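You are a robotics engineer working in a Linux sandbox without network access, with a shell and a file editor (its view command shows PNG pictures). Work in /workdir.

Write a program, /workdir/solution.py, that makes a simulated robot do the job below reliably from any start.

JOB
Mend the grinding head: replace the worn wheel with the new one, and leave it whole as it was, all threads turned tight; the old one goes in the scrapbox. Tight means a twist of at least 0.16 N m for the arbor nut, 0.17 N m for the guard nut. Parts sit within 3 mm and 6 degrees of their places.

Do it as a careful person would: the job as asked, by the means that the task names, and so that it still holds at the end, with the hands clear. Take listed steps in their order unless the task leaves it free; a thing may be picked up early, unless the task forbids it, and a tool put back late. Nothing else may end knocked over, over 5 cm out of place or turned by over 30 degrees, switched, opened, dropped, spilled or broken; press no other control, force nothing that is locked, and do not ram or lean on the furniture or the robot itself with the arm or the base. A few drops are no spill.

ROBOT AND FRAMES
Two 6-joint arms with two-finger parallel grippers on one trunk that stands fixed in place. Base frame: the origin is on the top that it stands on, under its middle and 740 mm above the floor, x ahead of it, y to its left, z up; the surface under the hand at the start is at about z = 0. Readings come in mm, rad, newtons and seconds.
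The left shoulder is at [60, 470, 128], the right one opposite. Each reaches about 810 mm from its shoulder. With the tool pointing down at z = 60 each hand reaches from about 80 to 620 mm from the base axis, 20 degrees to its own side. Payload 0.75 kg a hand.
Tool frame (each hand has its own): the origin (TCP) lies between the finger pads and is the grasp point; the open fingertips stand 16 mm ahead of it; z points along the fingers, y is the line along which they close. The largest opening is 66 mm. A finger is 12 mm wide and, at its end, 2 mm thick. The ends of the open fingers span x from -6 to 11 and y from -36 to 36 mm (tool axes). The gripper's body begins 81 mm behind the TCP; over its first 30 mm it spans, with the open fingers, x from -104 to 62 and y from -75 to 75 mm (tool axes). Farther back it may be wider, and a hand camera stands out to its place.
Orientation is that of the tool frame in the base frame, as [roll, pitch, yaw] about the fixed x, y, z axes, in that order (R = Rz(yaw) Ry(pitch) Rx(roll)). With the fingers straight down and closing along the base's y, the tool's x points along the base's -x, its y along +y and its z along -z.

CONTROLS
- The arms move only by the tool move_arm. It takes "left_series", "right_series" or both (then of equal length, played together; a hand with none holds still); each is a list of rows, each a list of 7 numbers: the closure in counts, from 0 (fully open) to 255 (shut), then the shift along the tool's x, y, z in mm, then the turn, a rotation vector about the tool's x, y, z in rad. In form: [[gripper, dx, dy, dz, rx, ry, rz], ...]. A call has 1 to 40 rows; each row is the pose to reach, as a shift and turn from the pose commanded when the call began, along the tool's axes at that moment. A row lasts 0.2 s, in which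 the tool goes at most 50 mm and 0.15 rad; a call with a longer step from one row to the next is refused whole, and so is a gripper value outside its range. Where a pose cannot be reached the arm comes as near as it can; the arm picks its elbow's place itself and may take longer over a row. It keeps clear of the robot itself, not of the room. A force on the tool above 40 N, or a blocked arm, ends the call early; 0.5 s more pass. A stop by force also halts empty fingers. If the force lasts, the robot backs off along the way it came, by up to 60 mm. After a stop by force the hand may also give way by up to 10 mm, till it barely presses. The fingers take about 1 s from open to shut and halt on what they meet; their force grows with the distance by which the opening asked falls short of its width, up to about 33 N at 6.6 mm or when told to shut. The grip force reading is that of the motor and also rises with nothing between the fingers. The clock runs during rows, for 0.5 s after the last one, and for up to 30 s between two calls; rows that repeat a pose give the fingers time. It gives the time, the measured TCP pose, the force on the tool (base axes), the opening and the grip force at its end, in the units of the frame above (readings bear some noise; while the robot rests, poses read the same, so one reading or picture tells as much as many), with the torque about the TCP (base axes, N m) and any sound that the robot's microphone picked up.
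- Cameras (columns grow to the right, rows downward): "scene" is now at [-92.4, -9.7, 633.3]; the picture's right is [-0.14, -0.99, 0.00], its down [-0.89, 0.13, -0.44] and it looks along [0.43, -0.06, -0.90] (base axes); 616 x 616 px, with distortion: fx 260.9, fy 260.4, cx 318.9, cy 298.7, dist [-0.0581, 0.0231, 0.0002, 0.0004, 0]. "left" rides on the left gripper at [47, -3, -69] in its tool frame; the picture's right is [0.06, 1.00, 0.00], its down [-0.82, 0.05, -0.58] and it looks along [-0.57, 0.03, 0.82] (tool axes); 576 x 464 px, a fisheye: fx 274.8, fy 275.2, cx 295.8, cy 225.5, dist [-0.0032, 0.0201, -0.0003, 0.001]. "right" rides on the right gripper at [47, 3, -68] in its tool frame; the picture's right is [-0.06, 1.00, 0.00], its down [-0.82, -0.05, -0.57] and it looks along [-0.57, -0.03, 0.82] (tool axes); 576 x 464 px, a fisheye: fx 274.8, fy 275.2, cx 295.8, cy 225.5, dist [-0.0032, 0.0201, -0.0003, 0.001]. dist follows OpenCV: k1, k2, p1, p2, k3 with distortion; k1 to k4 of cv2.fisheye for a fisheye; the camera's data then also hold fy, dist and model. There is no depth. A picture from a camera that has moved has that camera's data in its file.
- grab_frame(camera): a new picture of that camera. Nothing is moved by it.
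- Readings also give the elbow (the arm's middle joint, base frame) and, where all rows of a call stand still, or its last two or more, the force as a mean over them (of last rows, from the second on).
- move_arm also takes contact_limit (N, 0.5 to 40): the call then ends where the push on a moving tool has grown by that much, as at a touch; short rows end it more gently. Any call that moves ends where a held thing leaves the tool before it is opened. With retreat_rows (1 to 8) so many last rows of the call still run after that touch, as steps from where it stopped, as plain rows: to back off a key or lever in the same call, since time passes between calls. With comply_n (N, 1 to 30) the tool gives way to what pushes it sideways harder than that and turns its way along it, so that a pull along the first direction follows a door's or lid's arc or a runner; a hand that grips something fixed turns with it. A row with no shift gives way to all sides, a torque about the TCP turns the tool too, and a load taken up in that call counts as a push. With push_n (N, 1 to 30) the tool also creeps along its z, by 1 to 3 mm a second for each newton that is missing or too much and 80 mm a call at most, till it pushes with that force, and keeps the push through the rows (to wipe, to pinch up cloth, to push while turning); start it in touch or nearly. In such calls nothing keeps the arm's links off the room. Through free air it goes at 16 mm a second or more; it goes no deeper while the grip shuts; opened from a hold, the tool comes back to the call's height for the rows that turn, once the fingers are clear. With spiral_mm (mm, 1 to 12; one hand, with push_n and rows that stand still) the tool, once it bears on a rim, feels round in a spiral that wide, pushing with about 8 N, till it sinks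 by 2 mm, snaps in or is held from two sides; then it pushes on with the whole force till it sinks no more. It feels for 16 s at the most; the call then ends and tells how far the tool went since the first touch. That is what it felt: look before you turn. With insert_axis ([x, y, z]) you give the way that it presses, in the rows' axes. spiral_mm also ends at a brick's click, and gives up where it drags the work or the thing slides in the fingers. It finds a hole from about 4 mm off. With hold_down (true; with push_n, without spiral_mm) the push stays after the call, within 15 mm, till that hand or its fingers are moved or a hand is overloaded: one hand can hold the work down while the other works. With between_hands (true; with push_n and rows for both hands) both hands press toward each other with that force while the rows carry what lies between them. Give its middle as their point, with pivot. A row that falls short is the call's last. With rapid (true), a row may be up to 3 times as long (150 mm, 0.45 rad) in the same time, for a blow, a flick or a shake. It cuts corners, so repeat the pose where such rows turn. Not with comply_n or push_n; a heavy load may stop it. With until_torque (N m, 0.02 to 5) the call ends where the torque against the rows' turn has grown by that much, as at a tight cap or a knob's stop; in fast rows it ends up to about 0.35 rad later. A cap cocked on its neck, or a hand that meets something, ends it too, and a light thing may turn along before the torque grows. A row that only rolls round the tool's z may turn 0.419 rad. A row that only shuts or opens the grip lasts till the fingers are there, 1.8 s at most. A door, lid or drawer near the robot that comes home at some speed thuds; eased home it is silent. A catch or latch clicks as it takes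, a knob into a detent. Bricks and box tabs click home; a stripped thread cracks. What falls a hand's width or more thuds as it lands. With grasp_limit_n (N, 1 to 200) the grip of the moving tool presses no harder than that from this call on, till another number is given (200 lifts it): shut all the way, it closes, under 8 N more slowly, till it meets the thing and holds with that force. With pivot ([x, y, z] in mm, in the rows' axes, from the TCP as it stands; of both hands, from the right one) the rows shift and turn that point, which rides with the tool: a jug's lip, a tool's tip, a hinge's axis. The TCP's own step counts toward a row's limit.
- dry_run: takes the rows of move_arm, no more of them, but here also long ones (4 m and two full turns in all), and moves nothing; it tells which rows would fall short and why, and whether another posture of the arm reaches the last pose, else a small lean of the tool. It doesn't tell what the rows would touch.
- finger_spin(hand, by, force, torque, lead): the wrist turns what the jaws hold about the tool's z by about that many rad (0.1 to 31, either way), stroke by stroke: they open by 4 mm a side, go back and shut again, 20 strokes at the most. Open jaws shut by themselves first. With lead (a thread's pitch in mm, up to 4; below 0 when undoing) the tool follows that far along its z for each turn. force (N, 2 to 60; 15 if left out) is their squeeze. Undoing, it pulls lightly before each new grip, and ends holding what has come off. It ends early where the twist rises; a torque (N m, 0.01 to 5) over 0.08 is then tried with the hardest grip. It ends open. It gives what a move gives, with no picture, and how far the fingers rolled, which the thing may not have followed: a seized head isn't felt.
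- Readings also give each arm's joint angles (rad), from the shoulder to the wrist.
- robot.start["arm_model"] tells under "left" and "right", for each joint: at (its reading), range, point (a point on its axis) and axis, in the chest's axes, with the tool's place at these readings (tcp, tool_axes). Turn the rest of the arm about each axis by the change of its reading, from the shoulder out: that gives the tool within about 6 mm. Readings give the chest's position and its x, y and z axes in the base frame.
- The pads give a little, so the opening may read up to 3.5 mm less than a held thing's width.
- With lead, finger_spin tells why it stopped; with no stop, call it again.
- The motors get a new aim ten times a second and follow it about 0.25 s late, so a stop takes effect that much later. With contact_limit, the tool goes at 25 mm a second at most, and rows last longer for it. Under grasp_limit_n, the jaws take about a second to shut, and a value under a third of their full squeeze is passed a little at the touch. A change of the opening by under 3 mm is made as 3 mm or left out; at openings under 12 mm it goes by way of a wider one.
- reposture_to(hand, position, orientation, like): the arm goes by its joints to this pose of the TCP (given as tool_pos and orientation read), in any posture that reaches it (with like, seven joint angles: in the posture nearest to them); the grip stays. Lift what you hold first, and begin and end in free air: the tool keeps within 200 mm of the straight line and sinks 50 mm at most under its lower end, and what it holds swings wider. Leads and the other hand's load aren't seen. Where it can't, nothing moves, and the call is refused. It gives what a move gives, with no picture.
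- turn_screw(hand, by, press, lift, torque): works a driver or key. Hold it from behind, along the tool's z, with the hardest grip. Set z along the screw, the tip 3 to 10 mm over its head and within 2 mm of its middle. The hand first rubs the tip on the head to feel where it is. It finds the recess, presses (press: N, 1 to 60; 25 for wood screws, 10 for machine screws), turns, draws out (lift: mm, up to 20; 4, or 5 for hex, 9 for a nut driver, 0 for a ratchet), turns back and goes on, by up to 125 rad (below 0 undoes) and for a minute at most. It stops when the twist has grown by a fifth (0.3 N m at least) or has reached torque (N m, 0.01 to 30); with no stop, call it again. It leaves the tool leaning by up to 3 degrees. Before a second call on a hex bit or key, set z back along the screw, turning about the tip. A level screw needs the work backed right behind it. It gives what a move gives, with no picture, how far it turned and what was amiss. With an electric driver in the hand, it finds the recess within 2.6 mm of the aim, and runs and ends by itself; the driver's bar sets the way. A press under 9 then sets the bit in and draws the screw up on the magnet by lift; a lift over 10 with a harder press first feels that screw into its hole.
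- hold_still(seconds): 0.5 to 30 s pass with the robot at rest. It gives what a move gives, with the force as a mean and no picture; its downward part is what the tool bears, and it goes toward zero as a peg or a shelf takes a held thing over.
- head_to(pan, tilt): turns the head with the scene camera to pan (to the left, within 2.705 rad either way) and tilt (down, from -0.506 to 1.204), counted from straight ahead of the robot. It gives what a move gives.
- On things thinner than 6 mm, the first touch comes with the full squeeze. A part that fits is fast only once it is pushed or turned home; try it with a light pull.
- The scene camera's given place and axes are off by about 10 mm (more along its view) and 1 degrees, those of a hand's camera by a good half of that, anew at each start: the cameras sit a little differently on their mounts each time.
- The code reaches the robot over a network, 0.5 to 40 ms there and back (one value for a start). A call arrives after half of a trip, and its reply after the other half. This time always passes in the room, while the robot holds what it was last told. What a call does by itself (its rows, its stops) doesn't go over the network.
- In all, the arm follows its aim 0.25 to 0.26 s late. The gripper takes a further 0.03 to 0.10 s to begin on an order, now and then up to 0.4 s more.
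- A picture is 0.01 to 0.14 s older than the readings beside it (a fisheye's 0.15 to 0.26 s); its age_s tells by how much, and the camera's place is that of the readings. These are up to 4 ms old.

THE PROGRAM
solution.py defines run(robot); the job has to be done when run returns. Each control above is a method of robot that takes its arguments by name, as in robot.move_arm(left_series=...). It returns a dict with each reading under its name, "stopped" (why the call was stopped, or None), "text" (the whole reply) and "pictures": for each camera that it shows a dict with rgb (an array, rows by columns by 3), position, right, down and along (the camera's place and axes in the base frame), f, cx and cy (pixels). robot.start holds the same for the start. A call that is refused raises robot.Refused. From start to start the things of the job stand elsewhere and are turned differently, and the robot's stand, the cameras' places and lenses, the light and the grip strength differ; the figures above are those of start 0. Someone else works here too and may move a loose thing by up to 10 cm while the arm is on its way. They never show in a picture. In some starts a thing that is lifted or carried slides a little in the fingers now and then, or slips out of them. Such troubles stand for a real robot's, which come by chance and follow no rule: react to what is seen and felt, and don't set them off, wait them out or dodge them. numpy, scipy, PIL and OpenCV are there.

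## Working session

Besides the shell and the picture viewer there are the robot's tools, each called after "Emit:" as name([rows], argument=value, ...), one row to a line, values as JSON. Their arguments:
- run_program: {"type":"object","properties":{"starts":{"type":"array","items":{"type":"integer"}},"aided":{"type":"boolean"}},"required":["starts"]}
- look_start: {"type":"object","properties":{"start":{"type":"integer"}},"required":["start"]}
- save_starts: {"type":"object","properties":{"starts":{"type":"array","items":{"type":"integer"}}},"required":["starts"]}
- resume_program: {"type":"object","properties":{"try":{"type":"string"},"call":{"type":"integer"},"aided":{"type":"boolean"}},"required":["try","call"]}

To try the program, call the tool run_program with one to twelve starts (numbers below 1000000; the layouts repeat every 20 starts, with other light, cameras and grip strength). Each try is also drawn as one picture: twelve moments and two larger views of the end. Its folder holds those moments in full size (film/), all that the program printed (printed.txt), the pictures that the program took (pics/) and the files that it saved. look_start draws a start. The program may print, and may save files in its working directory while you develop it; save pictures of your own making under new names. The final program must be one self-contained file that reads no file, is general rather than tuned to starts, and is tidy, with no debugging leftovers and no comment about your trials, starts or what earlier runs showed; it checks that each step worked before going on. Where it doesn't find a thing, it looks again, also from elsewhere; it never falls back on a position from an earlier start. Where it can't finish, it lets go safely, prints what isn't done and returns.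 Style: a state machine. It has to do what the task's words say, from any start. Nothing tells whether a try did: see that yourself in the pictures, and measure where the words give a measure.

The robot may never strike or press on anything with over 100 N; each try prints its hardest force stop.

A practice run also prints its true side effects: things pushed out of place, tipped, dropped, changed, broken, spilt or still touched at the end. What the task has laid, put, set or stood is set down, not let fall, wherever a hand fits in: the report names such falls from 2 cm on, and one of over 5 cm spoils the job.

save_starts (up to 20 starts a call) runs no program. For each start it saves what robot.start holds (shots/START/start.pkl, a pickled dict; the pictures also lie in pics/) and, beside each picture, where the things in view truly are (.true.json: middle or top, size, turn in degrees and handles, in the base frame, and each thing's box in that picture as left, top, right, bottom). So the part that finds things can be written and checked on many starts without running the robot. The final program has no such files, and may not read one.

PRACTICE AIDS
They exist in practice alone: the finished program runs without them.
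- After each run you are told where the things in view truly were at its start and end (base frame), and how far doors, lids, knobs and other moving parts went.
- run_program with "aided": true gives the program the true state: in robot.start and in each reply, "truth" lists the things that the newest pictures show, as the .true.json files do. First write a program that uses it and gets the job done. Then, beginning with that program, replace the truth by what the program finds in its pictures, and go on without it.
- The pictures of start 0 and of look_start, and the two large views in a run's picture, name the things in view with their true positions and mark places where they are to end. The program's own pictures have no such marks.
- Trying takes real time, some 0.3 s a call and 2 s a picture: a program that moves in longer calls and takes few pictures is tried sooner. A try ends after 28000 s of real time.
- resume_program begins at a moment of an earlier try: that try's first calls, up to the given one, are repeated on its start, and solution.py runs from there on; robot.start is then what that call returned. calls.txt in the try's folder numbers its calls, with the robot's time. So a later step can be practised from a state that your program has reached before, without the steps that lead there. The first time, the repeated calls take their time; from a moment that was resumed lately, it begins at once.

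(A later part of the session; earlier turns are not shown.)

```bash
cd /workdir; cat src/f_job.py; cat dev/dbg.py
```

```text
# ---------------------------------------------------------------- the job

PAD_MIDDLE = 2.0
THREAD_TURNS = 6.2
TIGHT = 0.30
ATTEMPTS = 6


def hold_of(piece, aside=PAD_MIDDLE):
    """The piece's pose in the tool's frame when it is taken as meant."""
    return pose(DOWN, [aside, 0, piece.grip])


class Job:
    """The state machine. A state's action may be repeated after a trouble: it goes by where its piece is now."""

    def __init__(self, robot):
        self.cell = cell = Cell(robot)
        self.states = {
            'survey': (cell.survey, None, 'left guard nut off'),
            'left guard nut off': (self.set_aside, cell.left_nut, 'right guard nut off'),
            'right guard nut off': (self.set_aside, cell.right_nut, 'guard off'),
            'guard off': (self.rest_guard, cell.guard, 'arbor nut off'),
            'arbor nut off': (self.set_aside, cell.arbor_nut, 'flange off'),
            'flange off': (self.set_aside, cell.flange, 'worn wheel in the scrapbox'),
            'worn wheel in the scrapbox': (self.scrap, cell.worn_wheel, 'new wheel on'),
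            'new wheel on': (self.mount, cell.new_wheel, 'flange on'),
            'flange on': (self.mount, cell.flange, 'arbor nut on'),
            'arbor nut on': (self.mount, cell.arbor_nut, 'guard on'),
            'guard on': (self.mount, cell.guard, 'right guard nut on'),
            'right guard nut on': (self.mount, cell.right_nut, 'left guard nut on'),
            'left guard nut on': (self.mount, cell.left_nut, 'hands clear'),
            'hands clear': (self.clear_hands, None, 'done')}

    def run(self, state='survey'):
        failures = 0
        while state != 'done':
            action, piece, following = self.states[state]
            try:
                action(piece) if piece else action()
                state, failures = following, 0
            except (Trouble, self.cell.link.robot.Refused) as trouble:
                failures += 1
                print(f'{state}: {trouble}')
                if failures == ATTEMPTS:
                    return self.give_up(state)
        print('The new wheel is on, the nuts are tight and the worn wheel is in the scrapbox.')

    def give_up(self, state):
        states = list(self.states)
        print('Not done:', ', '.join(states[states.index(state):]))

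    # ------------------------------------------------------------ states

    def set_aside(self, piece):
        arm = self.take(piece)
        self.put(arm, self.parking(piece, [arm]))

    def rest_guard(self, guard):
        cell = self.cell
        arm = self.take(guard, shifted(cell.rest.pose @ GUARD_ON_REST, z=70))
        self.put(arm, self.hover_at(arm, cell.rest, GUARD_ON_REST, 70))

    def scrap(self, wheel):
        cell, inside = self.cell, at(0, 0, BOX_FLOOR)
        arm = self.take(wheel, shifted(cell.box.pose @ inside, z=45))
        self.put(arm, self.hover_at(arm, cell.box, inside, 45))

    def mount(self, piece):
        if not piece.seated:
            self.slide_on(self.take(piece, piece.over_seat()))
        if piece.pitch:
            self.tighten(self.arm_for(piece, piece.over_seat()), piece)

    def clear_hands(self):
        for arm in self.cell.arms:
            self.cell.travel(arm, self.cell.home(arm))

    # ------------------------------------------------------------ taking

    def arm_for(self, piece, *places):
        """The arm that has the piece at all these places with the least stretch, if one reaches."""
        def stretch(arm):
            return max(arm.stretch(hand_down(place[:3, 3] + piece.grip * UP, 0)) for place in places)
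        arm = min(self.cell.arms, key=stretch)
        return arm if stretch(arm) < REACH - 0.003 else None

    def ready(self, arm):
        """Before its first work an arm looks at the head from two sides, to learn how far off its readings are."""
        if not arm.corrected:
            side = 1 if arm.side == 'left' else -1
            for y, yaw in ((100, 0), (80, -0.9)):
                self.cell.travel(arm, hand_down([0, side * y, 180], side * yaw))
                self.cell.look(arm)

    def take(self, piece, *goals):
        """Gets the piece into a hand that also reaches the goals, by way of the bench if need be; gives that arm."""
        cell = self.cell
        for _ in range(5):
            if piece.lost:
                cell.find(piece)
            if piece.holder:
                arm = piece.holder
                if all(arm.stretch(hand_down(goal[:3, 3] + piece.grip * UP, 0)) < REACH for goal in goals):
                    return arm
                self.put(arm, self.parking(piece, cell.arms))
            origin = piece.over_seat() if piece.seated else shifted(piece.pose, z=self.hover(piece))
            arm = self.arm_for(piece, origin, *goals) or self.arm_for(piece, origin)
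            if arm is None:
                raise Trouble(f'the {piece.name} is out of reach')
            self.ready(arm)
            if piece.seated and piece.pitch:
                self.unscrew(arm, piece)
            else:
                self.pick(arm, piece)
        raise Trouble(f'the {piece.name} could not be taken')

    def hover(self, piece):
        """How far the hand rises from its grip to look at the piece, and to have it clear of where it stood."""
        if piece.seated:
            return piece.over_seat()[2, 3] - piece.seat[2, 3]
        return piece.top + 20 if piece.round else 70

    def pick(self, arm, piece):
        cell, opening, hover = self.cell, min(piece.width + 16, FULL_OPENING), self.hover(piece)
        tool = cell.best_tool(arm, piece.pose, hold_of(piece), opening, piece.round, [piece], hover)
        if tool is None:
            raise Trouble(f'there is no room for the hand at the {piece.name}')
        arm.grip(FULL_OPENING)
        cell.travel(arm, shifted(tool, z=max(hover, piece.top + FINGERTIP + 8 - piece.grip)))
        for height in (7, 0):
            before = piece.pose
            if not cell.look(arm, piece) and not piece.seated:
                piece.lost = True
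                return
            if apart(before, piece.pose) > 15:
                return
            place = pose(spun(piece.pose, heading(tool) - heading(piece.pose) if piece.round else 0)[:3, :3], piece.pose[:3, 3])
            tool = at(*place[:3, 3], heading(place)) @ inv(hold_of(piece))
            if height:
                arm.aim_fingers(opening)
                arm.settle(shifted(tool, z=arm.pose()[2, 3] - tool[2, 3]), within=1.5)
            arm.move(shifted(tool, z=height), stride=6.0)
        arm.settle(tool, within=0.9)
        self.close_on(arm, piece)
        self.hold(arm, piece)
        self.draw_up(arm, hover)

    def close_on(self, arm, piece):
        if not -4 < arm.grip() - piece.width < 2.5:
            arm.grip(piece.width + 16)
            arm.lift(piece.top + 10)
            raise Trouble(f'the fingers did not close on the {piece.name}')

    def hold(self, arm, piece):
        tool = arm.pose()
        piece.pose = inv(tool) @ (spun(piece.pose, heading(tool) - heading(piece.pose)) if piece.round else piece.pose)
        piece.pose[1, 3] = 0
        piece.holder, piece.seated, arm.load = arm, False, piece

    def draw_up(self, arm, height):
        """Lifts the held piece straight up until it truly is that much higher, whether or not it slides in the fingers."""
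        piece = arm.load
        wanted = (arm.pose() @ piece.pose)[2, 3] + height
        for _ in range(4):
            short = wanted - (arm.pose() @ piece.pose)[2, 3]
            if short < 1.5:
                return
            arm.lift(short)
            self.cell.look(arm)
        raise Trouble(f'the {piece.name} does not come up')

    # ------------------------------------------------------------ putting

    def parking(self, piece, arms):
        """A free place near the held piece at which all these arms can take it again."""
        cell, hover = self.cell, piece.top + 20
        for spot in cell.free_spots(piece, piece.holder.pose()):
            if all(arm.stretch(shifted(spot, z=hover) @ inv(hold_of(piece))) < REACH - 0.02 for arm in arms):
                tools = [cell.best_tool(arm, spot, hold_of(piece), FULL_OPENING, True, lift=hover) for arm in arms]
                if all(tool is not None and cell.room(tool, FULL_OPENING, cell.obstacles()) > 12 for tool in tools):
                    return spot
        raise Trouble(f'there is no free place for the {piece.name}')

    def bring(self, arm, place, height):
        """Takes the held piece to that height over the place and looks at it there; gives the piece's pose at the place."""
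        piece = arm.load
        tool = self.cell.best_tool(arm, place, piece.pose, piece.width + 9, piece.round, lift=height)
        if tool is None:
            raise Trouble(f'there is no room for the hand to set the {piece.name} down')
        self.cell.travel(arm, shifted(tool, z=height))
        return tool @ piece.pose

    def hover_at(self, arm, holder, inside, height):
        """Brings the held piece over its place in the holder, wherever that now stands; gives the place."""
        for _ in range(4):
            before = holder.pose
            self.bring(arm, holder.pose @ inside, height)
            if not self.cell.look(arm, holder):
                self.cell.find(holder)
            elif apart(before, holder.pose) < 10:
                return holder.pose @ inside
        raise Trouble(f'the {holder.name} was not found under the hand')

    def line_up(self, arm, place, height, within):
        """Sets the held piece straight over the place by its pose in the fingers; gives the tool's pose at the place."""
        if not self.cell.look(arm):
            raise Trouble(f'the {arm.load.name} is not seen in the fingers')
        if arm.load.round:
            place = spun(place, heading(arm.pose() @ arm.load.pose) - heading(place))
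        tool = place @ inv(arm.load.pose)
        arm.settle(shifted(tool, z=height), within)
        return tool

    def put(self, arm, place):
        piece = arm.load
        if apart(arm.pose() @ piece.pose, place) > 15:
            self.bring(arm, place, piece.top + 20)
        self.line_up(arm, place, (arm.pose() @ piece.pose)[2, 3] - place[2, 3], 1.5)
        arm.move(shifted(arm.pose(), z=place[2, 3] + 9 - (arm.pose() @ piece.pose)[2, 3]), stride=8.0)
        over = arm.lower(self.line_up(arm, place, 7, 1.5))
        if abs(over) > 5:
            arm.lift(self.hover(piece))
            raise Trouble(f'the {piece.name} does not come to rest where it should')
        self.let_go(arm, place[2, 3])
        if not self.cell.look(arm, piece):
            piece.lost = True
            raise Trouble(f'the {piece.name} is not where it was set down')

    def let_go(self, arm, level):
        piece = arm.load
        place = arm.pose() @ piece.pose
        piece.pose, piece.holder, arm.load = at(*place[:2, 3], level, heading(place)), None, None
        arm.grip(piece.width + 8)
        arm.lift(piece.top + FINGERTIP + 8 - (arm.pose()[2, 3] - level))

    def slide_on(self, arm):
        """Slides the held piece over its pin; a nut comes to rest on the start of its thread."""
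        cell, piece = self.cell, arm.load
        place = shifted(piece.seat, z=THREAD_TURNS * piece.pitch)
        height = piece.over_seat()[2, 3] - place[2, 3]
        self.bring(arm, place, height + 2)
        for attempt in range(9):
            aside = 1.2 * (attempt > 1) * rot([0, 0, 2.4 * attempt])[:2, 0]
            self.line_up(arm, place, height, 1.0)
            tool = self.line_up(arm, shifted(place, *aside), height - 1, 0.5)
            over = arm.lower(tool, guided=tool[2, 3] + height - 10)
            if over < 2.5:
                break
            arm.lift(height - over + 1)
        else:
            raise Trouble(f'the {piece.name} does not go on')
        self.let_go(arm, place[2, 3])
        piece.seated, piece.pose = True, place
        if not cell.look(arm, piece) or norm(difference(piece.pose, place)[:3]) > 2.5:
            raise Trouble(f'the {piece.name} does not sit right')

    # ------------------------------------------------------------ threads

    def straddle(self, arm, nut, wrist, grip):
        """Sets the open fingers round the nut, with the wrist wound up for a whole stroke."""
        cell = self.cell
        yaw = arm.bearing(nut.seat) - wrist
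        over = hand_down(nut.seat[:3, 3] + [0, 0, THREAD_TURNS * nut.pitch + nut.top + FINGERTIP + 6], yaw)
        arm.grip(nut.width + 16)
        cell.travel(arm, over)
        if not cell.look(arm, nut):
            raise Trouble(f'the {nut.name} is not seen on its thread')
        arm.settle(over, within=1.5)
        tool = hand_down([*nut.seat[:2, 3], nut.pose[2, 3] + grip], yaw)
        arm.move(shifted(tool, z=2), stride=5.0)
        cell.look(arm, nut)
        arm.settle(tool)

    def wind_back(self, arm, nut, wrist):
        arm.aim_fingers(nut.width + 9)
        arm.roll(wrist - arm.wrist(arm.pose()))

    def unscrew(self, arm, nut):
        stroke = 2 * WRIST_RANGE
        self.straddle(arm, nut, WRIST_RANGE, nut.grip)
        for count in range(1, 13):
            self.close_on(arm, nut)
            arm.roll(-stroke, -nut.pitch * stroke / (2 * np.pi))
            nut.pose = shifted(nut.pose, z=nut.pitch * stroke / (2 * np.pi))
            nut.pose[2, 3] = min(nut.pose[2, 3], nut.seat[2, 3] + (THREAD_TURNS + 0.1) * nut.pitch)
            if nut.pose[2, 3] > nut.seat[2, 3] + THREAD_TURNS * nut.pitch:
                before = arm.pose()
                arm.move(shifted(before, z=5), stride=3.0, pressing=True)
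                rise = arm.pose()[2, 3] - before[2, 3]
                if rise > 2.5 and arm.read('contact_force')[2] > -6:
                    nut.pose = shifted(nut.pose, z=rise)
                    self.hold(arm, nut)
                    return self.draw_up(arm, nut.over_seat()[2, 3] - nut.seat[2, 3] - THREAD_TURNS * nut.pitch - rise)
                arm.move(before)
            self.wind_back(arm, nut, WRIST_RANGE)
        raise Trouble(f'the {nut.name} does not come off')

    def tighten(self, arm, nut):
        self.straddle(arm, nut, -WRIST_RANGE, nut.grip + 2)
        for count in range(14):
            self.close_on(arm, nut)
            while (left := WRIST_RANGE - arm.wrist(arm.pose())) > 0.05:
                twist_now = arm.read('torque')[2]
                if twist_now > TIGHT:
                    break
                if twist_now > 0.1:
                    arm.roll(min(left, 0.07))
                else:
                    arm.roll(left, nut.pitch * left / (2 * np.pi) + (count < 2), step=0.25, until_torque=0.08)
                print('   twist', round(arm.wrist(arm.pose()), 2), arm.read('torque')[2], arm.read('contact_force')[2], arm.pose()[:3, 3])
            else:
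                self.wind_back(arm, nut, -WRIST_RANGE)
                continue
            break
        else:
            raise Trouble(f'the {nut.name} does not get tight')
        arm.grip(nut.width + 9)
        arm.lift(nut.top + 8)
        nut.pose = nut.seat
        if not self.cell.look(arm, nut) or abs(nut.pose[2, 3] - nut.seat[2, 3]) > 1.5:
            raise Trouble(f'the {nut.name} is not down')


def run(robot):
    Job(robot).run()


import pickle, time, traceback, functools
np.set_printoptions(precision=1, suppress=True, linewidth=220)
COUNT = [0]; CALLS = [0]; DEG = np.array([1, 1, 1, 57.3, 57.3, 57.3]); JOB = []; T0 = time.time()
def overlay(view, fit, name, s=2):
    im = cv2.resize(np.clip(view.image, 0, 255).astype(np.uint8)[..., ::-1], None, fx=s, fy=s, interpolation=cv2.INTER_CUBIC)
    if fit is not None and hasattr(fit, 'marks'):
        for p, o, w in zip(*fit.marks):
            cv2.circle(im, tuple(int(v) for v in (p + 0.5) * s * 16 - 8), 16, (0, 255, 0) if abs(o) < 1.3 and w > 0.3 else (255, 255, 0) if w > 0.3 else (255, 0, 255), -1, cv2.LINE_AA, 4)
    COUNT[0] += 1
    cv2.imwrite(f'v{COUNT[0]:03d}.jpg', im, [cv2.IMWRITE_JPEG_QUALITY, 85])
    return COUNT[0]
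LAST = {}
_call = Link.call
def _logged(self, control, **arguments):
    reply = _call(self, control, **arguments); CALLS[0] += 1
    if control == 'grab_frame': LAST['pic'] = dict(reply['pictures'][arguments['camera']]); LAST['truth'] = reply.get('truth')
    if reply.get('stopped'): print('   STOPPED', CALLS[0], reply['stopped'][:150])
    return reply
Link.call = _logged
def say(a):
    T = a.pose(); return f"{a.side[0].upper()}{T[:3, 3]} yaw{np.degrees(heading(T)):.0f} tilt{np.degrees(tilt(T)):.1f} F{a.read('contact_force')} o{a.read('opening')}"
def short(p): return ''.join(w[:2] for w in p.name.split())
def true_of(cell, part):
    tr = LAST.get('truth'); g = [t for t in (getattr(cell, 'truth0', None) or []) if t['name'] == 'wheel guard']
    if not tr or not g: return ''
    key = {'guard': 'wheel guard', 'flange': 'outer flange', 'board': 'guard board'}.get(part.name, part.name.replace('left ', '').replace('right ', ''))
    here = (part.holder.pose() @ part.pose if part.holder else part.pose)
    c = [(np.array(t['centre']) - [*g[0]['centre'][:2], 0], t) for t in tr if t['name'] == key and 'centre' in t]
    if not c: return ''
    lo, hi = part.cloud.min(0), part.cloud.max(0); mid = apply(here, (lo + hi) / 2)
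    c, t = min(c, key=lambda x: norm(x[0] - mid)); return f" true-est{c - mid} tilt{t.get('tilt')}"
_look = Cell.look
def look(self, arm, *sought):
    ok = _look(self, arm, *sought); view, fit, loose = self.last; n = overlay(view, fit, '')
    anchors = [p for p in fit.poses if p.seated and p not in loose]
    print(f'  look{n} c{CALLS[0]} {say(arm)} d{fit.shift * DEG} anch{fit.share(*anchors):.2f}/{sum(fit.expected[p] for p in anchors)}', *[f'\n      {short(p)} {fit.found[p]}/{fit.expected[p]} {untwist(p.pose @ (pose(DOWN, [0, 0, 0]) if p.holder else np.eye(4))) * DEG}{true_of(self, p)}' for p in loose], '' if ok else 'NOT OK')
    pickle.dump(dict(pic=LAST['pic'], camera=fit.camera, guess=view.camera, mount=arm.mount, opening=arm.read('opening'), held=arm.load and arm.load.name, poses={p.name: (fit.camera @ fit.poses[p] if p.holder else fit.poses[p]) for p in fit.poses}), open(f'v{n:03d}.pkl', 'wb'))
    return ok
Cell.look = look
_rec = Cell.recognise
def recognise(self, view, part, *a, **k):
    ok = _rec(self, view, part, *a, **k); print('  recognise', part.name, ok, None if part.pose is None else untwist(part.pose) * DEG, true_of(self, part) if ok else ''); return ok
Cell.recognise = recognise
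_lower = Arm.lower
def lower(self, *a, **k):
    c = CALLS[0]; trace = []; mv = self.move
    def move(*a, **k):
        mv(*a, **k); trace.append(f"{self.pose()[2, 3]:.1f}:{self.read('contact_force')[2]:.0f}")
    self.move = move
    try: r = _lower(self, *a, **k)
    finally: del self.move
    print(f'  lower over {r:.1f}', ' '.join(trace), say(self)); return r
Arm.lower = lower
def snapshot(job):
    c = job.cell; idx = lambda p: None if p is None else c.parts.index(p)
    return dict(base=c.base, truth0=getattr(c, 'truth0', None), count=COUNT[0], calls=CALLS[0], arms=[{k: (idx(v) if k == 'load' else v) for k, v in a.__dict__.items() if k != 'link'} for a in c.arms],
                parts=[{k: (v and c.arms.index(v) + 1 if k == 'holder' else v) for k, v in p.__dict__.items() if k in ('pose', 'holder', 'seated', 'lost', 'tight')} for p in c.parts])
def restore(job, d):
    c = job.cell; c.base = d['base']; c.truth0 = d['truth0']; COUNT[0] = d['count']; CALLS[0] = d['calls']
    for a, k in zip(c.arms, d['arms']): a.__dict__.update(k); a.load = None if k['load'] is None else c.parts[k['load']]
    for p, k in zip(c.parts, d['parts']): p.__dict__.update(k); p.holder = c.arms[k['holder'] - 1] if k['holder'] else None
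def run(robot):
    state = 'survey'
    if RESUME:
        d = pickle.load(open(RESUME, 'rb')); robot.start.setdefault('arm_model', d['arm_model'])
    job = Job(robot); job.cell.truth0 = robot.start.get('truth')
    if RESUME: restore(job, d); state = d['state']
    def wrapped(name, action):
        def act(*a):
            print(f"== {name} c{CALLS[0]} t{job.cell.link.readings['t']} real{time.time() - T0:.0f} cpu{time.process_time():.0f}")
            pickle.dump(dict(snapshot(job), state=name, arm_model=robot.start['arm_model']), open(f'ck{CALLS[0]}.pkl', 'wb'))
            if name == UNTIL: raise KeyboardInterrupt
            return action(*a)
        return act
    job.states = {k: (wrapped(k, v[0]), *v[1:]) for k, v in job.states.items()}
    try: job.run(state)
    except KeyboardInterrupt: pass
    except Exception: print(traceback.format_exc())
    print(f"END c{CALLS[0]} real{time.time() - T0:.0f}")
```

```bash
cd /workdir; cat runs/011_start0/printed.txt | cut -c1-230; ls runs/011_start0 | head -30
```

```text
== survey c0 t0.0 real0 cpu0
  recognise new wheel True [-124.2  -72.1   -0.     0.     0.    -0. ]  true-est[ 2.2 -0.9  0.2] tilt0
  recognise scrapbox True [ -40.3 -259.7   -0.     0.     0.    73.3]  true-est[ 6.3 -8.3  0.5] tilt0
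  recognise board True [ 47.1 255.   -0.    0.    0.    0.5]  true-est[ 2.9 -5.   0. ] tilt0
  recognise leaflet True [210.9 -10.2  -2.1   1.6  27.   -3.2] 
== left guard nut off c7 t11.0 real21 cpu10
  look1 c9 L[ 11.6 100.9 180.9] yaw-4 tilt4.5 F[1.1, -1.4, 1.7] o65.9 d[ 1.4  2.9  4.3 -3.9 -0.5  4.8] anch0.85/363 
  look2 c11 L[ -0.   80.5 178. ] yaw-52 tilt0.6 F[0.5, -0.1, 1.5] o65.9 d[-0.2  0.1 -0.2  0.3  0.1  0. ] anch0.78/256 
  look3 c14 L[  0.4  73.4 152.6] yaw144 tilt0.7 F[-0.5, -0.4, 1.1] o40.0 d[-0.1 -1.7  0.1 -0.5  0.1  0.2] anch0.64/180 
      legunu 41/49 [  0.3  73.9 110.7   0.1   0.2   0. ] true-est[-0.3  0.1 -0.8] tilt0 
  look4 c16 L[  0.4  73.3 127.3] yaw144 tilt0.4 F[0.7, -0.3, 1.6] o40.0 d[ 0.3 -0.5 -0.  -0.2 -0.   0.1] anch0.65/166 
      legunu 31/48 [  0.4  73.8 110.5   0.1   0.2  -0. ] true-est[-0.4  0.2 -0.6] tilt0 
  look5 c41 L[ -0.   74.3 150.2] yaw100 tilt0.6 F[-0.2, 0.5, -1.7] o22.9 d[ 0.2 -0.2  0.4  0.  -0.  -0. ] anch0.78/121 
      legunu 23/25 [ 0.7  0.1 22.4 -0.6 -0.8  0. ] true-est[-0.2  0.4  1.1] tilt1 
  look6 c43 L[  0.3  73.9 153. ] yaw100 tilt0.6 F[0.2, -0.4, -2.4] o22.9 d[ 0.  -0.1  0.   0.   0.   0. ] anch0.82/120 
      legunu 23/23 [ 0.6  0.2 22.5 -0.6 -1.2  0. ] true-est[-0.5 -0.2  1.3] tilt1 
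  look7 c45 L[-15.4 175.7  69.9] yaw91 tilt1.1 F[0.4, -0.9, 0.7] o22.9 d[-1.  -0.2  0.2 -0.  -0.   0. ] anch0.62/37 
      legunu 25/25 [ 0.5  0.2 22.6 -0.6 -1.2  0. ] true-est[-0.6 -0.7 -1.5] tilt1 
  look8 c47 L[-15.5 174.2  41.7] yaw91 tilt1.2 F[0.4, -0.6, 0.5] o22.9 d[-0.2 -0.2  0.  -0.   0.  -0. ] anch0.15/12 
      legunu 25/25 [ 0.5  0.2 22.5 -0.6 -1.3  0. ] true-est[-0.6 -0.2 -0.3] tilt1 
  lower over 1.1 38.8:1 35.5:2 33.6:10 33.6:7 L[-16.1 174.7  33.6] yaw91 tilt1.3 F[-1.6, -0.4, 7.4] o22.9
  look9 c54 L[-15.7 174.3  50.3] yaw91 tilt1.1 F[-0.9, -0.2, -2.6] o33.0 d[ 0.2 -0.6  0.7 -0.1  0.   0. ] anch0.13/15 
      legunu 49/50 [-16.3 173.8  10.1  -0.   -0.   91. ] true-est[ 0.3 -0.8  0.8] tilt0 
== right guard nut off c54 t119.2 real144 cpu18
  look10 c57 R[   6.5 -101.6  174.6] yaw-2 tilt2.3 F[2.8, 5.3, 1.5] o65.9 d[ 2.7  2.4  4.6 -1.4 -2.5  0.9] anch0.85/310 
  look11 c59 R[ -1.1 -78.8 177.3] yaw51 tilt0.2 F[-1.3, -5.4, -2.4] o65.9 d[-0.  -0.4  0.1  0.1  0.   0.1] anch0.89/234 
  look12 c62 R[ -0.4 -73.1 151.9] yaw-91 tilt0.6 F[2.2, 3.8, 1.6] o40.0 d[ 0.3 -0.2 -0.  -0.2 -0.2 -0.1] anch0.73/113 
      rigunu 33/48 [ -0.  -73.9 109.7  -0.1  -0.1  -0. ] true-est[ 0.  -0.1  0.1] tilt0 
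  look13 c65 R[ -1.  -74.3 130.1] yaw-91 tilt0.2 F[3.0, 6.2, 1.0] o40.0 d[ 0.1 -0.3 -0.1  0.   0.   0. ] anch0.79/87 
      rigunu 29/49 [ -0.  -73.9 110.   -0.1   0.1  -0. ] true-est[-0.  -0.1 -0.2] tilt0 
  look14 c97 R[  0.7 -73.5 153.2] yaw-136 tilt0.5 F[0.2, 0.3, -3.3] o22.4 d[ 0.3 -0.5  0.2 -0.1 -0.  -0.1] anch0.68/164 
      rigunu 16/22 [ 1.1 -0.2 20.8 -0.2  5.4  0. ] true-est[0.2 0.  0.5] tilt0 
  look15 c99 R[  91.6 -125.3   54.6] yaw61 tilt5.0 F[-0.6, 0.5, 1.5] o22.4 d[-0.2  0.9  0.8 -0.   0.   0. ] anch0.45/135 
      rigunu 25/25 [ 1.  -0.1 20.5 -0.2  2.3  0. ] true-est[ 0.1 -0.9  0.8] tilt5 
  look16 c103 R[  92.2 -125.4   28.9] yaw61 tilt1.9 F[1.0, 0.9, 1.3] o22.4 d[-0.2 -0.2  0.2 -0.  -0.   0. ] anch0.39/91 
      rigunu 25/25 [ 0.9 -0.2 20.6 -0.3  2.   0. ] true-est[-0.2 -0.3  1.6] tilt2 
  lower over -0.9 23.5:0 19.7:9 19.7:6 R[  91.3 -125.1   19.7] yaw61 tilt2.0 F[-1.2, -0.5, 6.5] o22.4
  look17 c109 R[  91.3 -124.8   38.7] yaw61 tilt2.0 F[0.3, 0.1, -3.0] o32.3 d[-0.   0.1 -0.   0.  -0.1  0. ] anch0.49/97 
      rigunu 50/50 [  91.4 -125.7   -0.1    0.     0.    60.9] true-est[-0.4 -0.3  0.9] tilt0 
== guard off c109 t248.0 real301 cpu30
  look18 c113 L[  3.8  -3.  160.2] yaw-0 tilt0.4 F[0.3, 0.5, 2.1] o65.9 d[ 0.1  1.7 -2.1  0.  -0.1 -0.1] anch0.78/167 
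      gu 137/138 [  0.   -0.1 105.    0.2   0.1  -0. ] true-est[-0.1  0.   0.7] tilt0 
  look19 c117 L[  1.7   1.1 135. ] yaw0 tilt0.2 F[0.1, -0.7, 1.5] o41.0 d[ 0.1 -0.1  0.3  0.   0.  -0. ] anch0.73/185 
      gu 129/134 [ -0.1   0.  105.5   0.1   0.1   0.1] true-est[-0.  -0.   0.1] tilt0 
  look20 c122 L[ -0.3   1.1 151.5] yaw0 tilt0.9 F[0.4, 0.4, -4.8] o25.0 d[ 0.  -0.3  0.2  0.  -0.   0. ] anch0.70/210 
      gu 112/116 [ 0.3 -0.1 23.9 -0.1 -0.1 -0.1] true-est[-0.2  0.5  0.1] tilt1 
  look21 c124 L[ -0.6   1.6 154.6] yaw0 tilt0.9 F[1.7, -1.1, -4.2] o25.0 d[ 0.   0.   0.2 -0.   0.  -0. ] anch0.68/213 
      gu 111/114 [ 0.3 -0.2 23.9 -0.1 -0.1 -0.1] true-est[ 0.1 -0.  -0.1] tilt1 
  look22 c126 L[ 86.4 255.5 170.8] yaw0 tilt0.4 F[0.9, 0.5, 0.5] o25.0 d[ 0.1 -0.2 -0.2  0.  -0.   0. ] anch0.34/80 
      gure 59/80 [ 89.9 250.9  10.    0.    0.   -0. ] true-est[ 0.1 -0.9  0. ] tilt0 
      gu 100/109 [ 1.   0.  25.8 -0.1  3.   0.3] true-est[ 0.4 -1.2 -0.4] tilt3 
  look23 c127 L[ 86.4 255.4 170.8] yaw0 tilt0.4 F[0.9, 0.5, 0.5] o25.0 d[-0.   0.   0.1 -0.   0.  -0. ] anch0.36/80 
      gu 100/108 [ 1.   0.  25.8 -0.   3.   0.3] true-est[ 0.3 -1.2 -0.4] tilt3 
  look24 c130 L[ 87.5 251.7 108. ] yaw0 tilt2.9 F[0.6, 0.3, 0.3] o25.0 d[-0. -0.  0.  0. -0.  0.] anch0.52/38 
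      gu 97/108 [ 1.1  0.1 25.7 -0.   3.1  0.3] true-est[ 0.2 -1.6 -0.6] tilt0 
  lower over 0.7 102.6:-1 100.5:6 100.4:6 L[ 88.7 250.7 100.4] yaw0 tilt3.3 F[-1.0, 2.7, 5.9] o25.0
  look25 c136 L[ 89.1 250.6 127.3] yaw0 tilt3.5 F[0.3, 0.5, -1.7] o33.0 d[-0.5 -0.6  0.5 -0.   0.   0. ] anch0.48/42 
      gu 145/154 [ 88.9 250.4  74.1  -0.    0.   -0.2] true-est[-0.1 -0.4  0.6] tilt0 
== arbor nut off c136 t285.5 real346 cpu32
  look26 c140 L[  0.3  -0.7 122.7] yaw139 tilt0.4 F[0.6, 0.0, 1.1] o46.1 d[ 0.8  0.2  0.5 -0.   0.   0. ] anch0.49/356 
      arnu 33/48 [-0.3 -0.1 74.   0.2 -0.2 -0. ] true-est[0.2 0.1 1.2] tilt0 
  look27 c142 L[ 0.3  0.  91.6] yaw138 tilt0.1 F[0.5, -0.1, 0.6] o46.1 d[ 0.1  0.1 -0.   0.   0.   0. ] anch0.46/320 
      arnu 41/57 [-0.2 -0.2 74.5  0.4 -0.2  0. ] true-est[0.1 0.2 0.8] tilt0 
arbor nut off: the fingers did not close on the arbor nut
== arbor nut off c145 t303.6 real367 cpu33
  look28 c148 L[ -0.4  -0.8 123.7] yaw139 tilt0.1 F[2.3, -4.6, -0.3] o45.9 d[ 0.   0.   0.1 -0.  -0.  -0.1] anch0.49/357 
      arnu 35/48 [-0.3 -0.1 73.9  0.5 -0.3  0. ] true-est[0.3 0.2 1.4] tilt0 
  look29 c150 L[-1.4  0.2 93.4] yaw138 tilt0.5 F[0.4, 0.3, 1.0] o45.9 d[ 0.3  0.2  0.  -0.  -0.   0. ] anch0.47/316 
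      arnu 40/55 [-0.1 -0.3 74.8  0.8 -0.4  0. ] true-est[0.1 0.4 0.5] tilt0 
arbor nut off: the fingers did not close on the arbor nut
== arbor nut off c154 t314.0 real379 cpu34
  look30 c157 L[  0.3   0.4 124.8] yaw138 tilt0.2 F[-1.2, 1.1, -2.0] o45.9 d[ 0.1 -0.2  0.2  0.  -0.  -0. ] anch0.49/356 
      arnu 31/48 [-0.3 -0.1 74.1  0.8 -0.5 -0. ] true-est[0.3 0.2 1.1] tilt0 
  look31 c159 L[-1.1 -1.3 95.2] yaw138 tilt0.3 F[0.8, -0.4, 2.4] o45.9 d[ 0.1  0.1 -0.  -0.  -0.  -0. ] anch0.47/321 
      arnu 39/54 [-0.2 -0.2 74.5  1.  -0.6  0. ] true-est[0.2 0.3 0.8] tilt0 
  look32 c191 L[  0.3   0.7 112.6] yaw94 tilt0.2 F[-0.9, 1.0, -2.7] o29.0 d[-0.2 -0.2  0.4  0.1  0.1 -0. ] anch0.66/268 
      arnu 32/34 [ 1.3  0.2 20.6 -1.2 -0.1 -0. ] true-est[-0.4  0.5  1.2] tilt1 
  look33 c193 L[  0.3   0.7 114.6] yaw94 tilt0.1 F[0.0, 0.5, -2.9] o29.0 d[-0.   0.2 -0.1 -0.   0.   0. ] anch0.67/270 
      arnu 33/34 [ 1.3  0.2 20.6 -1.2  0.2 -0. ] true-est[-0.4  0.4  1.2] tilt1 
  look34 c195 L[106.6 -19.3  56. ] yaw21 tilt0.9 F[0.3, -0.8, 0.7] o29.0 d[ 0.1 -0.9 -0.5  0.1  0.   0. ] anch0.57/86 
      arnu 33/33 [ 1.3  0.3 20.7 -1.1  0.2 -0. ] true-est[ 0.5 -0.3  0.9] tilt1 
  look35 c197 L[106.1 -18.3  27.6] yaw21 tilt0.3 F[1.1, -0.7, 1.2] o29.0 d[-0.1 -0.1  0.3  0.  -0.   0. ] anch0.45/61 
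      arnu 28/34 [ 1.6  0.2 20.1 -1.2  0.6 -0. ] true-est[ 1.2 -0.1  0.7] tilt1 
  lower over -1.2 22.3:1 19.9:0 18.8:11 18.9:7 L[107.3 -19.5  18.9] yaw21 tilt1.4 F[2.2, -2.9, 7.2] o29.0
  look36 c205 L[107.  -19.1  41.2] yaw21 tilt1.5 F[0.8, 0.2, -2.1] o38.1 d[ 0.  -0.  -0.3  0.  -0.1 -0.1] anch0.56/67 
      arnu 42/52 [105.8 -20.4  -0.1  -0.    0.   20.8] true-est[ 1.1  0.4 -0.7] tilt0 
== flange off c205 t410.6 real492 cpu37
  look37 c208 L[  0.3  -1.3 111.3] yaw-50 tilt0.1 F[-2.3, 2.1, 1.4] o65.9 d[ 0.4  0.6  0.1 -0.1  0.  -0.1] anch0.73/368 
      fl 44/59 [-0.1 -0.  65.5  0.2 -0.2  0. ] true-est[ 0.1  0.  -0.5] tilt0 
  look38 c210 L[ 0.5 -2.5 91.5] yaw-50 tilt0.2 F[-0.1, -0.2, 1.9] o52.0 d[-0.1  0.  -0.2  0.1 -0.1 -0. ] anch0.75/340 
      fl 45/59 [-0.  -0.  65.4  0.4 -0.3  0. ] true-est[ 0.1  0.1 -0.4] tilt0 
  look39 c215 L[  2.2  -2.1 108.7] yaw-50 tilt0.4 F[0.9, -0.6, -1.9] o34.6 d[ 0.  -0.3  0.4  0.   0.  -0. ] anch0.80/294 
      fl 35/39 [ 2.5 -0.  17.1 -0.1 -0.5  0. ] true-est[0.4 0.1 0.4] tilt0 
  look40 c217 L[  2.1  -1.9 111.8] yaw-50 tilt0.4 F[1.1, -0.5, -2.5] o34.6 d[ 0.1  0.2  0.2 -0.1  0.   0. ] anch0.81/296 
      fl 38/41 [ 2.5 -0.  17.1 -0.1 -0.7  0. ] true-est[-0.4 -0.1  0.3] tilt0 
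  look41 c219 L[-104.9   38.4   50.1] yaw-160 tilt0.9 F[1.1, -0.5, 1.1] o34.6 d[ 0.2  0.3 -0.1  0.   0.   0.2] anch0.64/67 
      fl 44/45 [-1.9  0.6 21.5  0.4  8.1 -0. ] true-est[3.9 2.  4.5] tilt1 
  look42 c222 L[-99.9  39.4  29.8] yaw-160 tilt8.0 F[0.6, -0.7, 0.1] o34.6 d[ 0.   0.   0.1 -0.  -0.1  0. ] anch0.63/49 
      fl 44/46 [-2.2  0.7 21.9  0.7  8.2 -0. ] true-est[5.5 2.3 3.6] tilt8 
  lower over -3.4 25.7:1 23.6:0 22.4:1 20.6:2 20.4:6 18.5:6 18.2:9 18.0:7 L[-101.    39.4   18. ] yaw-160 tilt8.2 F[0.1, 2.7, 7.2] o34.4
  look43 c233 L[-101.4   38.5   33.4] yaw-160 tilt8.4 F[-0.4, 0.0, -1.8] o44.5 d[ 0.1  0.  -0.3  0.  -0.1 -0. ] anch0.61/43 
      fl 42/69 [-101.    39.4   -0.1    0.     0.  -159.7] true-est[-0.  -0.4  1.1] tilt0 
== worn wheel in the scrapbox c233 t444.7 real537 cpu40
  look44 c236 L[ -3.7  -0.8 111.6] yaw-130 tilt0.5 F[-2.5, 3.1, -0.1] o65.9 d[-0.3  0.4  0.1  0.  -0.  -0. ] anch0.62/269 
      wowh 99/121 [ 0.1  0.2 45.9  0.4 -0.3  0. ] true-est[-0.1 -0.2 -0.9] tilt0 
  look45 c239 L[ 0.5 -2.4 69.7] yaw-130 tilt0.0 F[0.5, -0.7, 1.1] o65.9 d[ 0.3 -0.2  0.1 -0.1 -0.1 -0. ] anch0.53/269 
      wowh 62/104 [ 0.3  0.5 45.4  0.7 -0.5  0. ] true-est[-0.3 -0.4 -0.4] tilt0 
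  look46 c244 L[ -1.6  -0.2 111.1] yaw-130 tilt0.5 F[-0.3, -0.3, -2.2] o54.9 d[-0.  -0.1 -0.   0.1  0.1  0.1] anch0.71/137 
      wowh 58/102 [ 2.  -0.  19.5  0.1  0.8 -0. ] true-est[-0.5 -0.3 -0.6] tilt1 
  look47 c246 L[ -1.9   0.2 113.6] yaw-130 tilt0.6 F[0.2, -0.6, -2.6] o54.9 d[-0.1 -0.  -0.   0.  -0.  -0. ] anch0.75/142 
      wowh 60/104 [ 1.9 -0.1 19.6  0.4  0.6  0. ] true-est[-0.1 -0.6 -1.1] tilt1 
  look48 c248 L[-131.2 -155.5   53. ] yaw-49 tilt0.9 F[1.0, -2.6, 0.7] o54.9 d[-0.2 -0.3  0.4  0.  -0.   0. ] anch0.59/78 
      wowh 99/100 [ 1.9 -0.1 19.6  0.3  0.5  0. ] true-est[ 0.2 -0.8  0.6] tilt0 
  look49 c252 L[-130.8 -158.6   28.7] yaw-49 tilt0.6 F[0.3, -1.5, 1.2] o54.9 d[ 0.  -0.2  0.2  0.  -0.  -0. ] anch0.52/50 
      wowh 90/105 [ 1.8 -0.  19.7  0.2  0.5  0. ] true-est[-0.2 -0.6  1. ] tilt1 
  lower over -1.6 25.5:1 18.9:-0 18.4:0 18.2:13 18.1:9 L[-131.6 -159.8   18.1] yaw-49 tilt0.7 F[-0.4, -3.5, 9.4] o54.9
  look50 c260 L[-131.7 -160.8   49.2] yaw-50 tilt1.3 F[-0.3, -0.9, -3.1] o62.9 d[-0.2  0.1 -0.8 -0.1 -0.1 -0.1] anch0.44/72 
      wowh 112/123 [-133.1 -158.4   -0.2    0.     0.1  -49.5] true-est[ 0.1 -0.5  0.2] tilt0 
  look51 c264 R[-130.4 -160.4   58. ] yaw-49 tilt0.5 F[0.7, 0.8, 1.7] o65.9 d[-0.7  0.8  2.4 -0.1 -0.2 -0.1] anch0.61/77 
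      wowh 100/122 [-133.1 -158.6   -0.2    0.1    0.1  -49.5] true-est[ 0.1 -0.3  0.2] tilt0 
  look52 c266 R[-130.7 -161.2   23.9] yaw-50 tilt0.3 F[0.5, 0.0, 1.9] o65.9 d[-0.1 -0.3  0.2 -0.1 -0.1 -0.1] anch0.48/38 
      wowh 98/119 [-133.4 -158.7   -0.3    0.1    0.1  -49.5] true-est[ 0.3 -0.2  0.4] tilt0 
  look53 c272 R[-132.8 -159.7   57.1] yaw-49 tilt0.3 F[-0.3, 0.5, -4.1] o55.0 d[-0.1 -0.2  0.2  0.  -0.1 -0. ] anch0.58/82 
      wowh 91/96 [ 2.   0.1 18.9 -0.2  0.8  0. ] true-est[ 1.  -0.7 -0.2] tilt0 
  look54 c274 R[ -41.2 -260.1   70.7] yaw-67 tilt1.0 F[1.1, 4.4, -1.8] o55.0 d[ 0.7  0.9 -1.4 -0.1  0.   0. ] anch0.00/0 
      sc 61/92 [ -31.1 -268.5   -0.2    0.1   -0.    76.2] true-est[-2.9  0.6  0.7] tilt0 
      wowh 72/102 [ 1.9  0.  19.  -0.   0.5  0. ] true-est[-1.1 -0.3 -1.7] tilt1 
  look55 c276 R[ -29.8 -270.6   67.8] yaw-64 tilt0.6 F[0.0, 2.1, 0.6] o55.0 d[ 0.1  0.3 -0.3  0.   0.   0. ] anch0.00/0 
      sc 51/89 [ -31.3 -268.    -0.3    0.1   -0.    76.1] true-est[-2.7  0.1  0.8] tilt0 
      wowh 80/104 [ 1.9  0.  19.   0.   0.6  0. ] true-est[-0.5 -0.9 -1.8] tilt0 
  look56 c277 R[ -29.8 -270.6   67.8] yaw-64 tilt0.6 F[0.0, 2.1, 0.6] o55.0 d[0. 0. 0. 0. 0. 0.] anch0.00/0 
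      wowh 79/104 [ 1.9 -0.  19.   0.   0.6  0. ] true-est[-1.5 -0.9 -2.8] tilt0 
  look57 c279 R[ -27.5 -272.8   31.5] yaw-64 tilt0.4 F[0.3, 0.2, 0.6] o55.0 d[0. 0. 0. 0. 0. 0.] anch0.00/0 
      wowh 86/105 [ 1.9 -0.1 18.8  0.   0.5  0. ] true-est[-0.7  0.3 -0.6] tilt0 
  lower over 1.0 26.2:2 24.7:0 23.7:6 23.7:10 23.6:6 R[ -29.9 -269.5   23.6] yaw-63 tilt0.7 F[-0.2, -3.7, 6.1] o55.0
  look58 c289 R[ -30.1 -267.5   46.8] yaw-63 tilt0.7 F[0.8, -0.1, -3.0] o63.0 d[-0.1 -0.6  0.8 -0.  -0.  -0. ] anch0.00/0 
      wowh 105/123 [ -30.7 -268.1    3.9   -0.    -0.   -63.4] true-est[-0.3  0.1  0.1] tilt0 
== new wheel on c289 t530.2 real644 cpu57
  look59 c293 L[-121.8  -75.5   58.6] yaw-90 tilt0.3 F[0.4, -0.9, 1.9] o65.9 d[-0.4  0.3 -0.3 -0.  -0.   0. ] anch0.63/84 
      newh 136/152 [-122.   -72.4   -0.1    0.    -0.    -0. ] true-est[-0.  -0.6  0.3] tilt0 
  look60 c295 L[-123.4  -73.2   21.4] yaw-91 tilt0.5 F[0.7, -1.1, 1.8] o65.9 d[-0.  -0.1  0.2  0.1 -0.  -0. ] anch0.41/29 
      newh 102/146 [-122.2  -72.1   -0.1   -0.1   -0.    -0. ] true-est[ 0.2 -0.9  0.3] tilt0 
   STOPPED 300 stopped in row 8 (left hand): the held thing left the tool; the commanded pose is now the measured one
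new wheel on: the left hand lost what it held
== new wheel on c300 t551.0 real661 cpu57
  recognise new wheel False [-122.1  -70.    37.     0.3    0.5  -89.8] 
  recognise new wheel True [-128.8  -71.9   -0.     0.     0.    -0. ]  true-est[ 5.8 -2.1  0.2] tilt0
new wheel on: the left hand finds no free way
== new wheel on c306 t563.5 real695 cpu81
new wheel on: the left hand finds no free way
== new wheel on c307 t586.7 real730 cpu103
new wheel on: the left hand finds no free way
== new wheel on c308 t609.3 real767 cpu124
new wheel on: the left hand finds no free way
== new wheel on c309 t632.2 real804 cpu146
new wheel on: the left hand finds no free way
Not done: new wheel on, flange on, arbor nut on, guard on, right guard nut on, left guard nut on, hands clear
END c310 real839
calls.txt
ck0.pkl
ck109.pkl
ck136.pkl
ck145.pkl
ck154.pkl
ck205.pkl
ck233.pkl
ck289.pkl
ck300.pkl
ck306.pkl
ck307.pkl
ck308.pkl
ck309.pkl
ck54.pkl
ck7.pkl
film
film.png
pics
printed.txt
solution.py
v001.jpg
v001.pkl
v002.jpg
v002.pkl
v003.jpg
v003.pkl
v004.jpg
v004.pkl
v005.jpg
```

```bash
cd /workdir; head -5 runs/011_start0/calls.txt | cut -c1-300; sed -n '140,156p;293,312p' runs/011_start0/calls.txt | cut -c1-300; cat dev/lib.py; cat dev/mont.py
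```

```text
1 3.8 s move_arm
2 5.0 s move_arm
3 5.0 s grab_frame
4 9.9 s move_arm
5 11.0 s move_arm
140 296.6 s grab_frame
141 298.9 s move_arm
142 298.9 s grab_frame
143 300.6 s move_arm
144 301.9 s move_arm
145 303.6 s move_arm
146 304.7 s move_arm
147 306.0 s move_arm
148 306.0 s grab_frame
149 308.4 s move_arm
150 308.4 s grab_frame
151 309.7 s move_arm
152 311.0 s move_arm
153 312.3 s move_arm
154 314.0 s move_arm
155 315.1 s move_arm
156 316.4 s move_arm
293 543.0 s grab_frame
294 545.0 s move_arm
295 545.0 s grab_frame
296 545.9 s move_arm
297 546.9 s move_arm
298 547.8 s move_arm
299 549.1 s move_arm
300 551.0 s move_arm
301 551.0 s grab_frame
302 558.1 s move_arm
303 559.5 s move_arm
304 560.8 s head_to
305 560.8 s grab_frame
306 563.5 s move_arm
307 586.7 s move_arm
308 609.3 s move_arm
309 632.2 s move_arm
310 655.1 s move_arm
import glob, pickle, sys
exec(''.join(open(f).read() for f in sorted(glob.glob('/workdir/src/[a-d]_*.py'))))
np.set_printoptions(precision=2, suppress=True, linewidth=200)
def load(path):
    d = pickle.load(open(path, 'rb')); v = View(d['pic']); v.camera = d['camera']; v.hide_fingers(d['mount'], d['opening']); v.d = d
    return v
def rectify(v, target, half, size=600, gamma=1.0, up=(1, 0, 0)):
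    """pinhole view from the camera towards target, half = half width in mm at the target"""
    eye = v.camera[:3, 3]; z = np.array(target) - eye; dist = norm(z); z /= dist
    x = np.cross(z, up); x /= norm(x); y = np.cross(z, x); Rm = np.c_[x, y, z]; f = size / 2 / half * dist
    u = (np.mgrid[0:size, 0:size][::-1].transpose(1, 2, 0) - size / 2) / f
    rays = np.dstack([u, np.ones((size, size))]) @ Rm.T
    im = cv2.remap(v.d['pic']['rgb'], v.project(rays @ v.camera[:3, :3]).astype(np.float32), None, cv2.INTER_CUBIC)
    im = (255 * (im / 255.) ** gamma).astype(np.uint8)[..., ::-1].copy()
    def proj(P):
        Q = (np.asarray(P, float) - eye) @ Rm; return Q[..., :2] / Q[..., 2:] * f + size / 2
    def ray(px):
        r = np.r_[(np.array(px) - size / 2) / f, 1] @ Rm.T; return eye, r / norm(r)
    return im, proj, ray
def draw(im, proj, v, parts, poses, colour=(0, 255, 0)):
    frames = [inv(v.camera) @ p for p in poses]
    pts, *_ = visible_edges(v, parts, frames, range(len(parts)))
    for p in proj(apply(v.camera, pts)): cv2.circle(im, tuple(int(c * 16) for c in p), 18, colour, -1, cv2.LINE_AA, 4)
def grid(ims, cols):
    while len(ims) % cols: ims.append(np.zeros_like(ims[0]))
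    return np.vstack([np.hstack(ims[i:i + cols]) for i in range(0, len(ims), cols)])
def scatter(x, y, c, title, w=250, h=200):
    im = np.full((h, w, 3), 255, np.uint8); x = np.asarray(x); y = np.asarray(y)
    x0, x1 = np.percentile(x, [1, 99]); y0, y1 = np.percentile(y, [1, 99]); dx, dy = (x1 - x0) * .1 + 1e-9, (y1 - y0) * .1 + 1e-9; x0 -= dx; x1 += dx; y0 -= dy; y1 += dy
    for a, b, k in zip(x, y, c): cv2.circle(im, (int((a - x0) / (x1 - x0) * w), int(h - (b - y0) / (y1 - y0) * h)), 2, {'r': (0, 0, 255), 'b': (255, 0, 0), 'g': (0, 170, 0)}[k], -1)
    for t, p in ((title, (60, 12)), (f'{y1:.1f}', (2, 12)), (f'{y0:.1f}', (2, h - 16)), (f'{x0:.2f}', (25, h - 3)), (f'{x1:.2f}', (w - 55, h - 3))): cv2.putText(im, t, p, 0, 0.4, (0, 0, 0), 1, cv2.LINE_AA)
    im[-1] = im[:, -1] = 0
    return im
import sys, cv2, numpy as np
def mont(files, out, cols=2, scale=1.6, rot=False, crop=None):
    ims=[]
    for f in files:
        im=cv2.imread(f)
        if crop: im=im[crop[1]:crop[3],crop[0]:crop[2]]
        if rot: im=cv2.rotate(im,cv2.ROTATE_180)
        im=cv2.resize(im,None,fx=scale,fy=scale,interpolation=cv2.INTER_CUBIC if scale>1 else cv2.INTER_AREA)
        cv2.putText(im,f.split('/')[-1][:-4],(5,18),0,0.55,(0,255,255),1,cv2.LINE_AA)
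        ims.append(im)
    H=max(i.shape[0] for i in ims); W=max(i.shape[1] for i in ims)
    ims=[np.pad(i,((0,H-i.shape[0]),(0,W-i.shape[1]),(0,0))) for i in ims]
    while len(ims)%cols: ims.append(np.zeros_like(ims[0]))
    cv2.imwrite(out,np.vstack([np.hstack(ims[i:i+cols]) for i in range(0,len(ims),cols)]))
if __name__=='__main__':
    import argparse
    a=argparse.ArgumentParser(); a.add_argument('out'); a.add_argument('files',nargs='+'); a.add_argument('-c',type=int,default=2); a.add_argument('-s',type=float,default=1.6); a.add_argument('-r',action='store_true'); a.add_argument('--crop',type=int,nargs=4)
    a=a.parse_args(); mont(a.files,a.out,a.c,a.s,a.r,a.crop)
```

```bash
cd /workdir; python3 dev/mont.py view/a.png runs/011_start0/v027.jpg runs/011_start0/v040.jpg runs/011_start0/v041.jpg runs/011_start0/v060.jpg -c 2 -s 0.6
```

```text
(no output)
```

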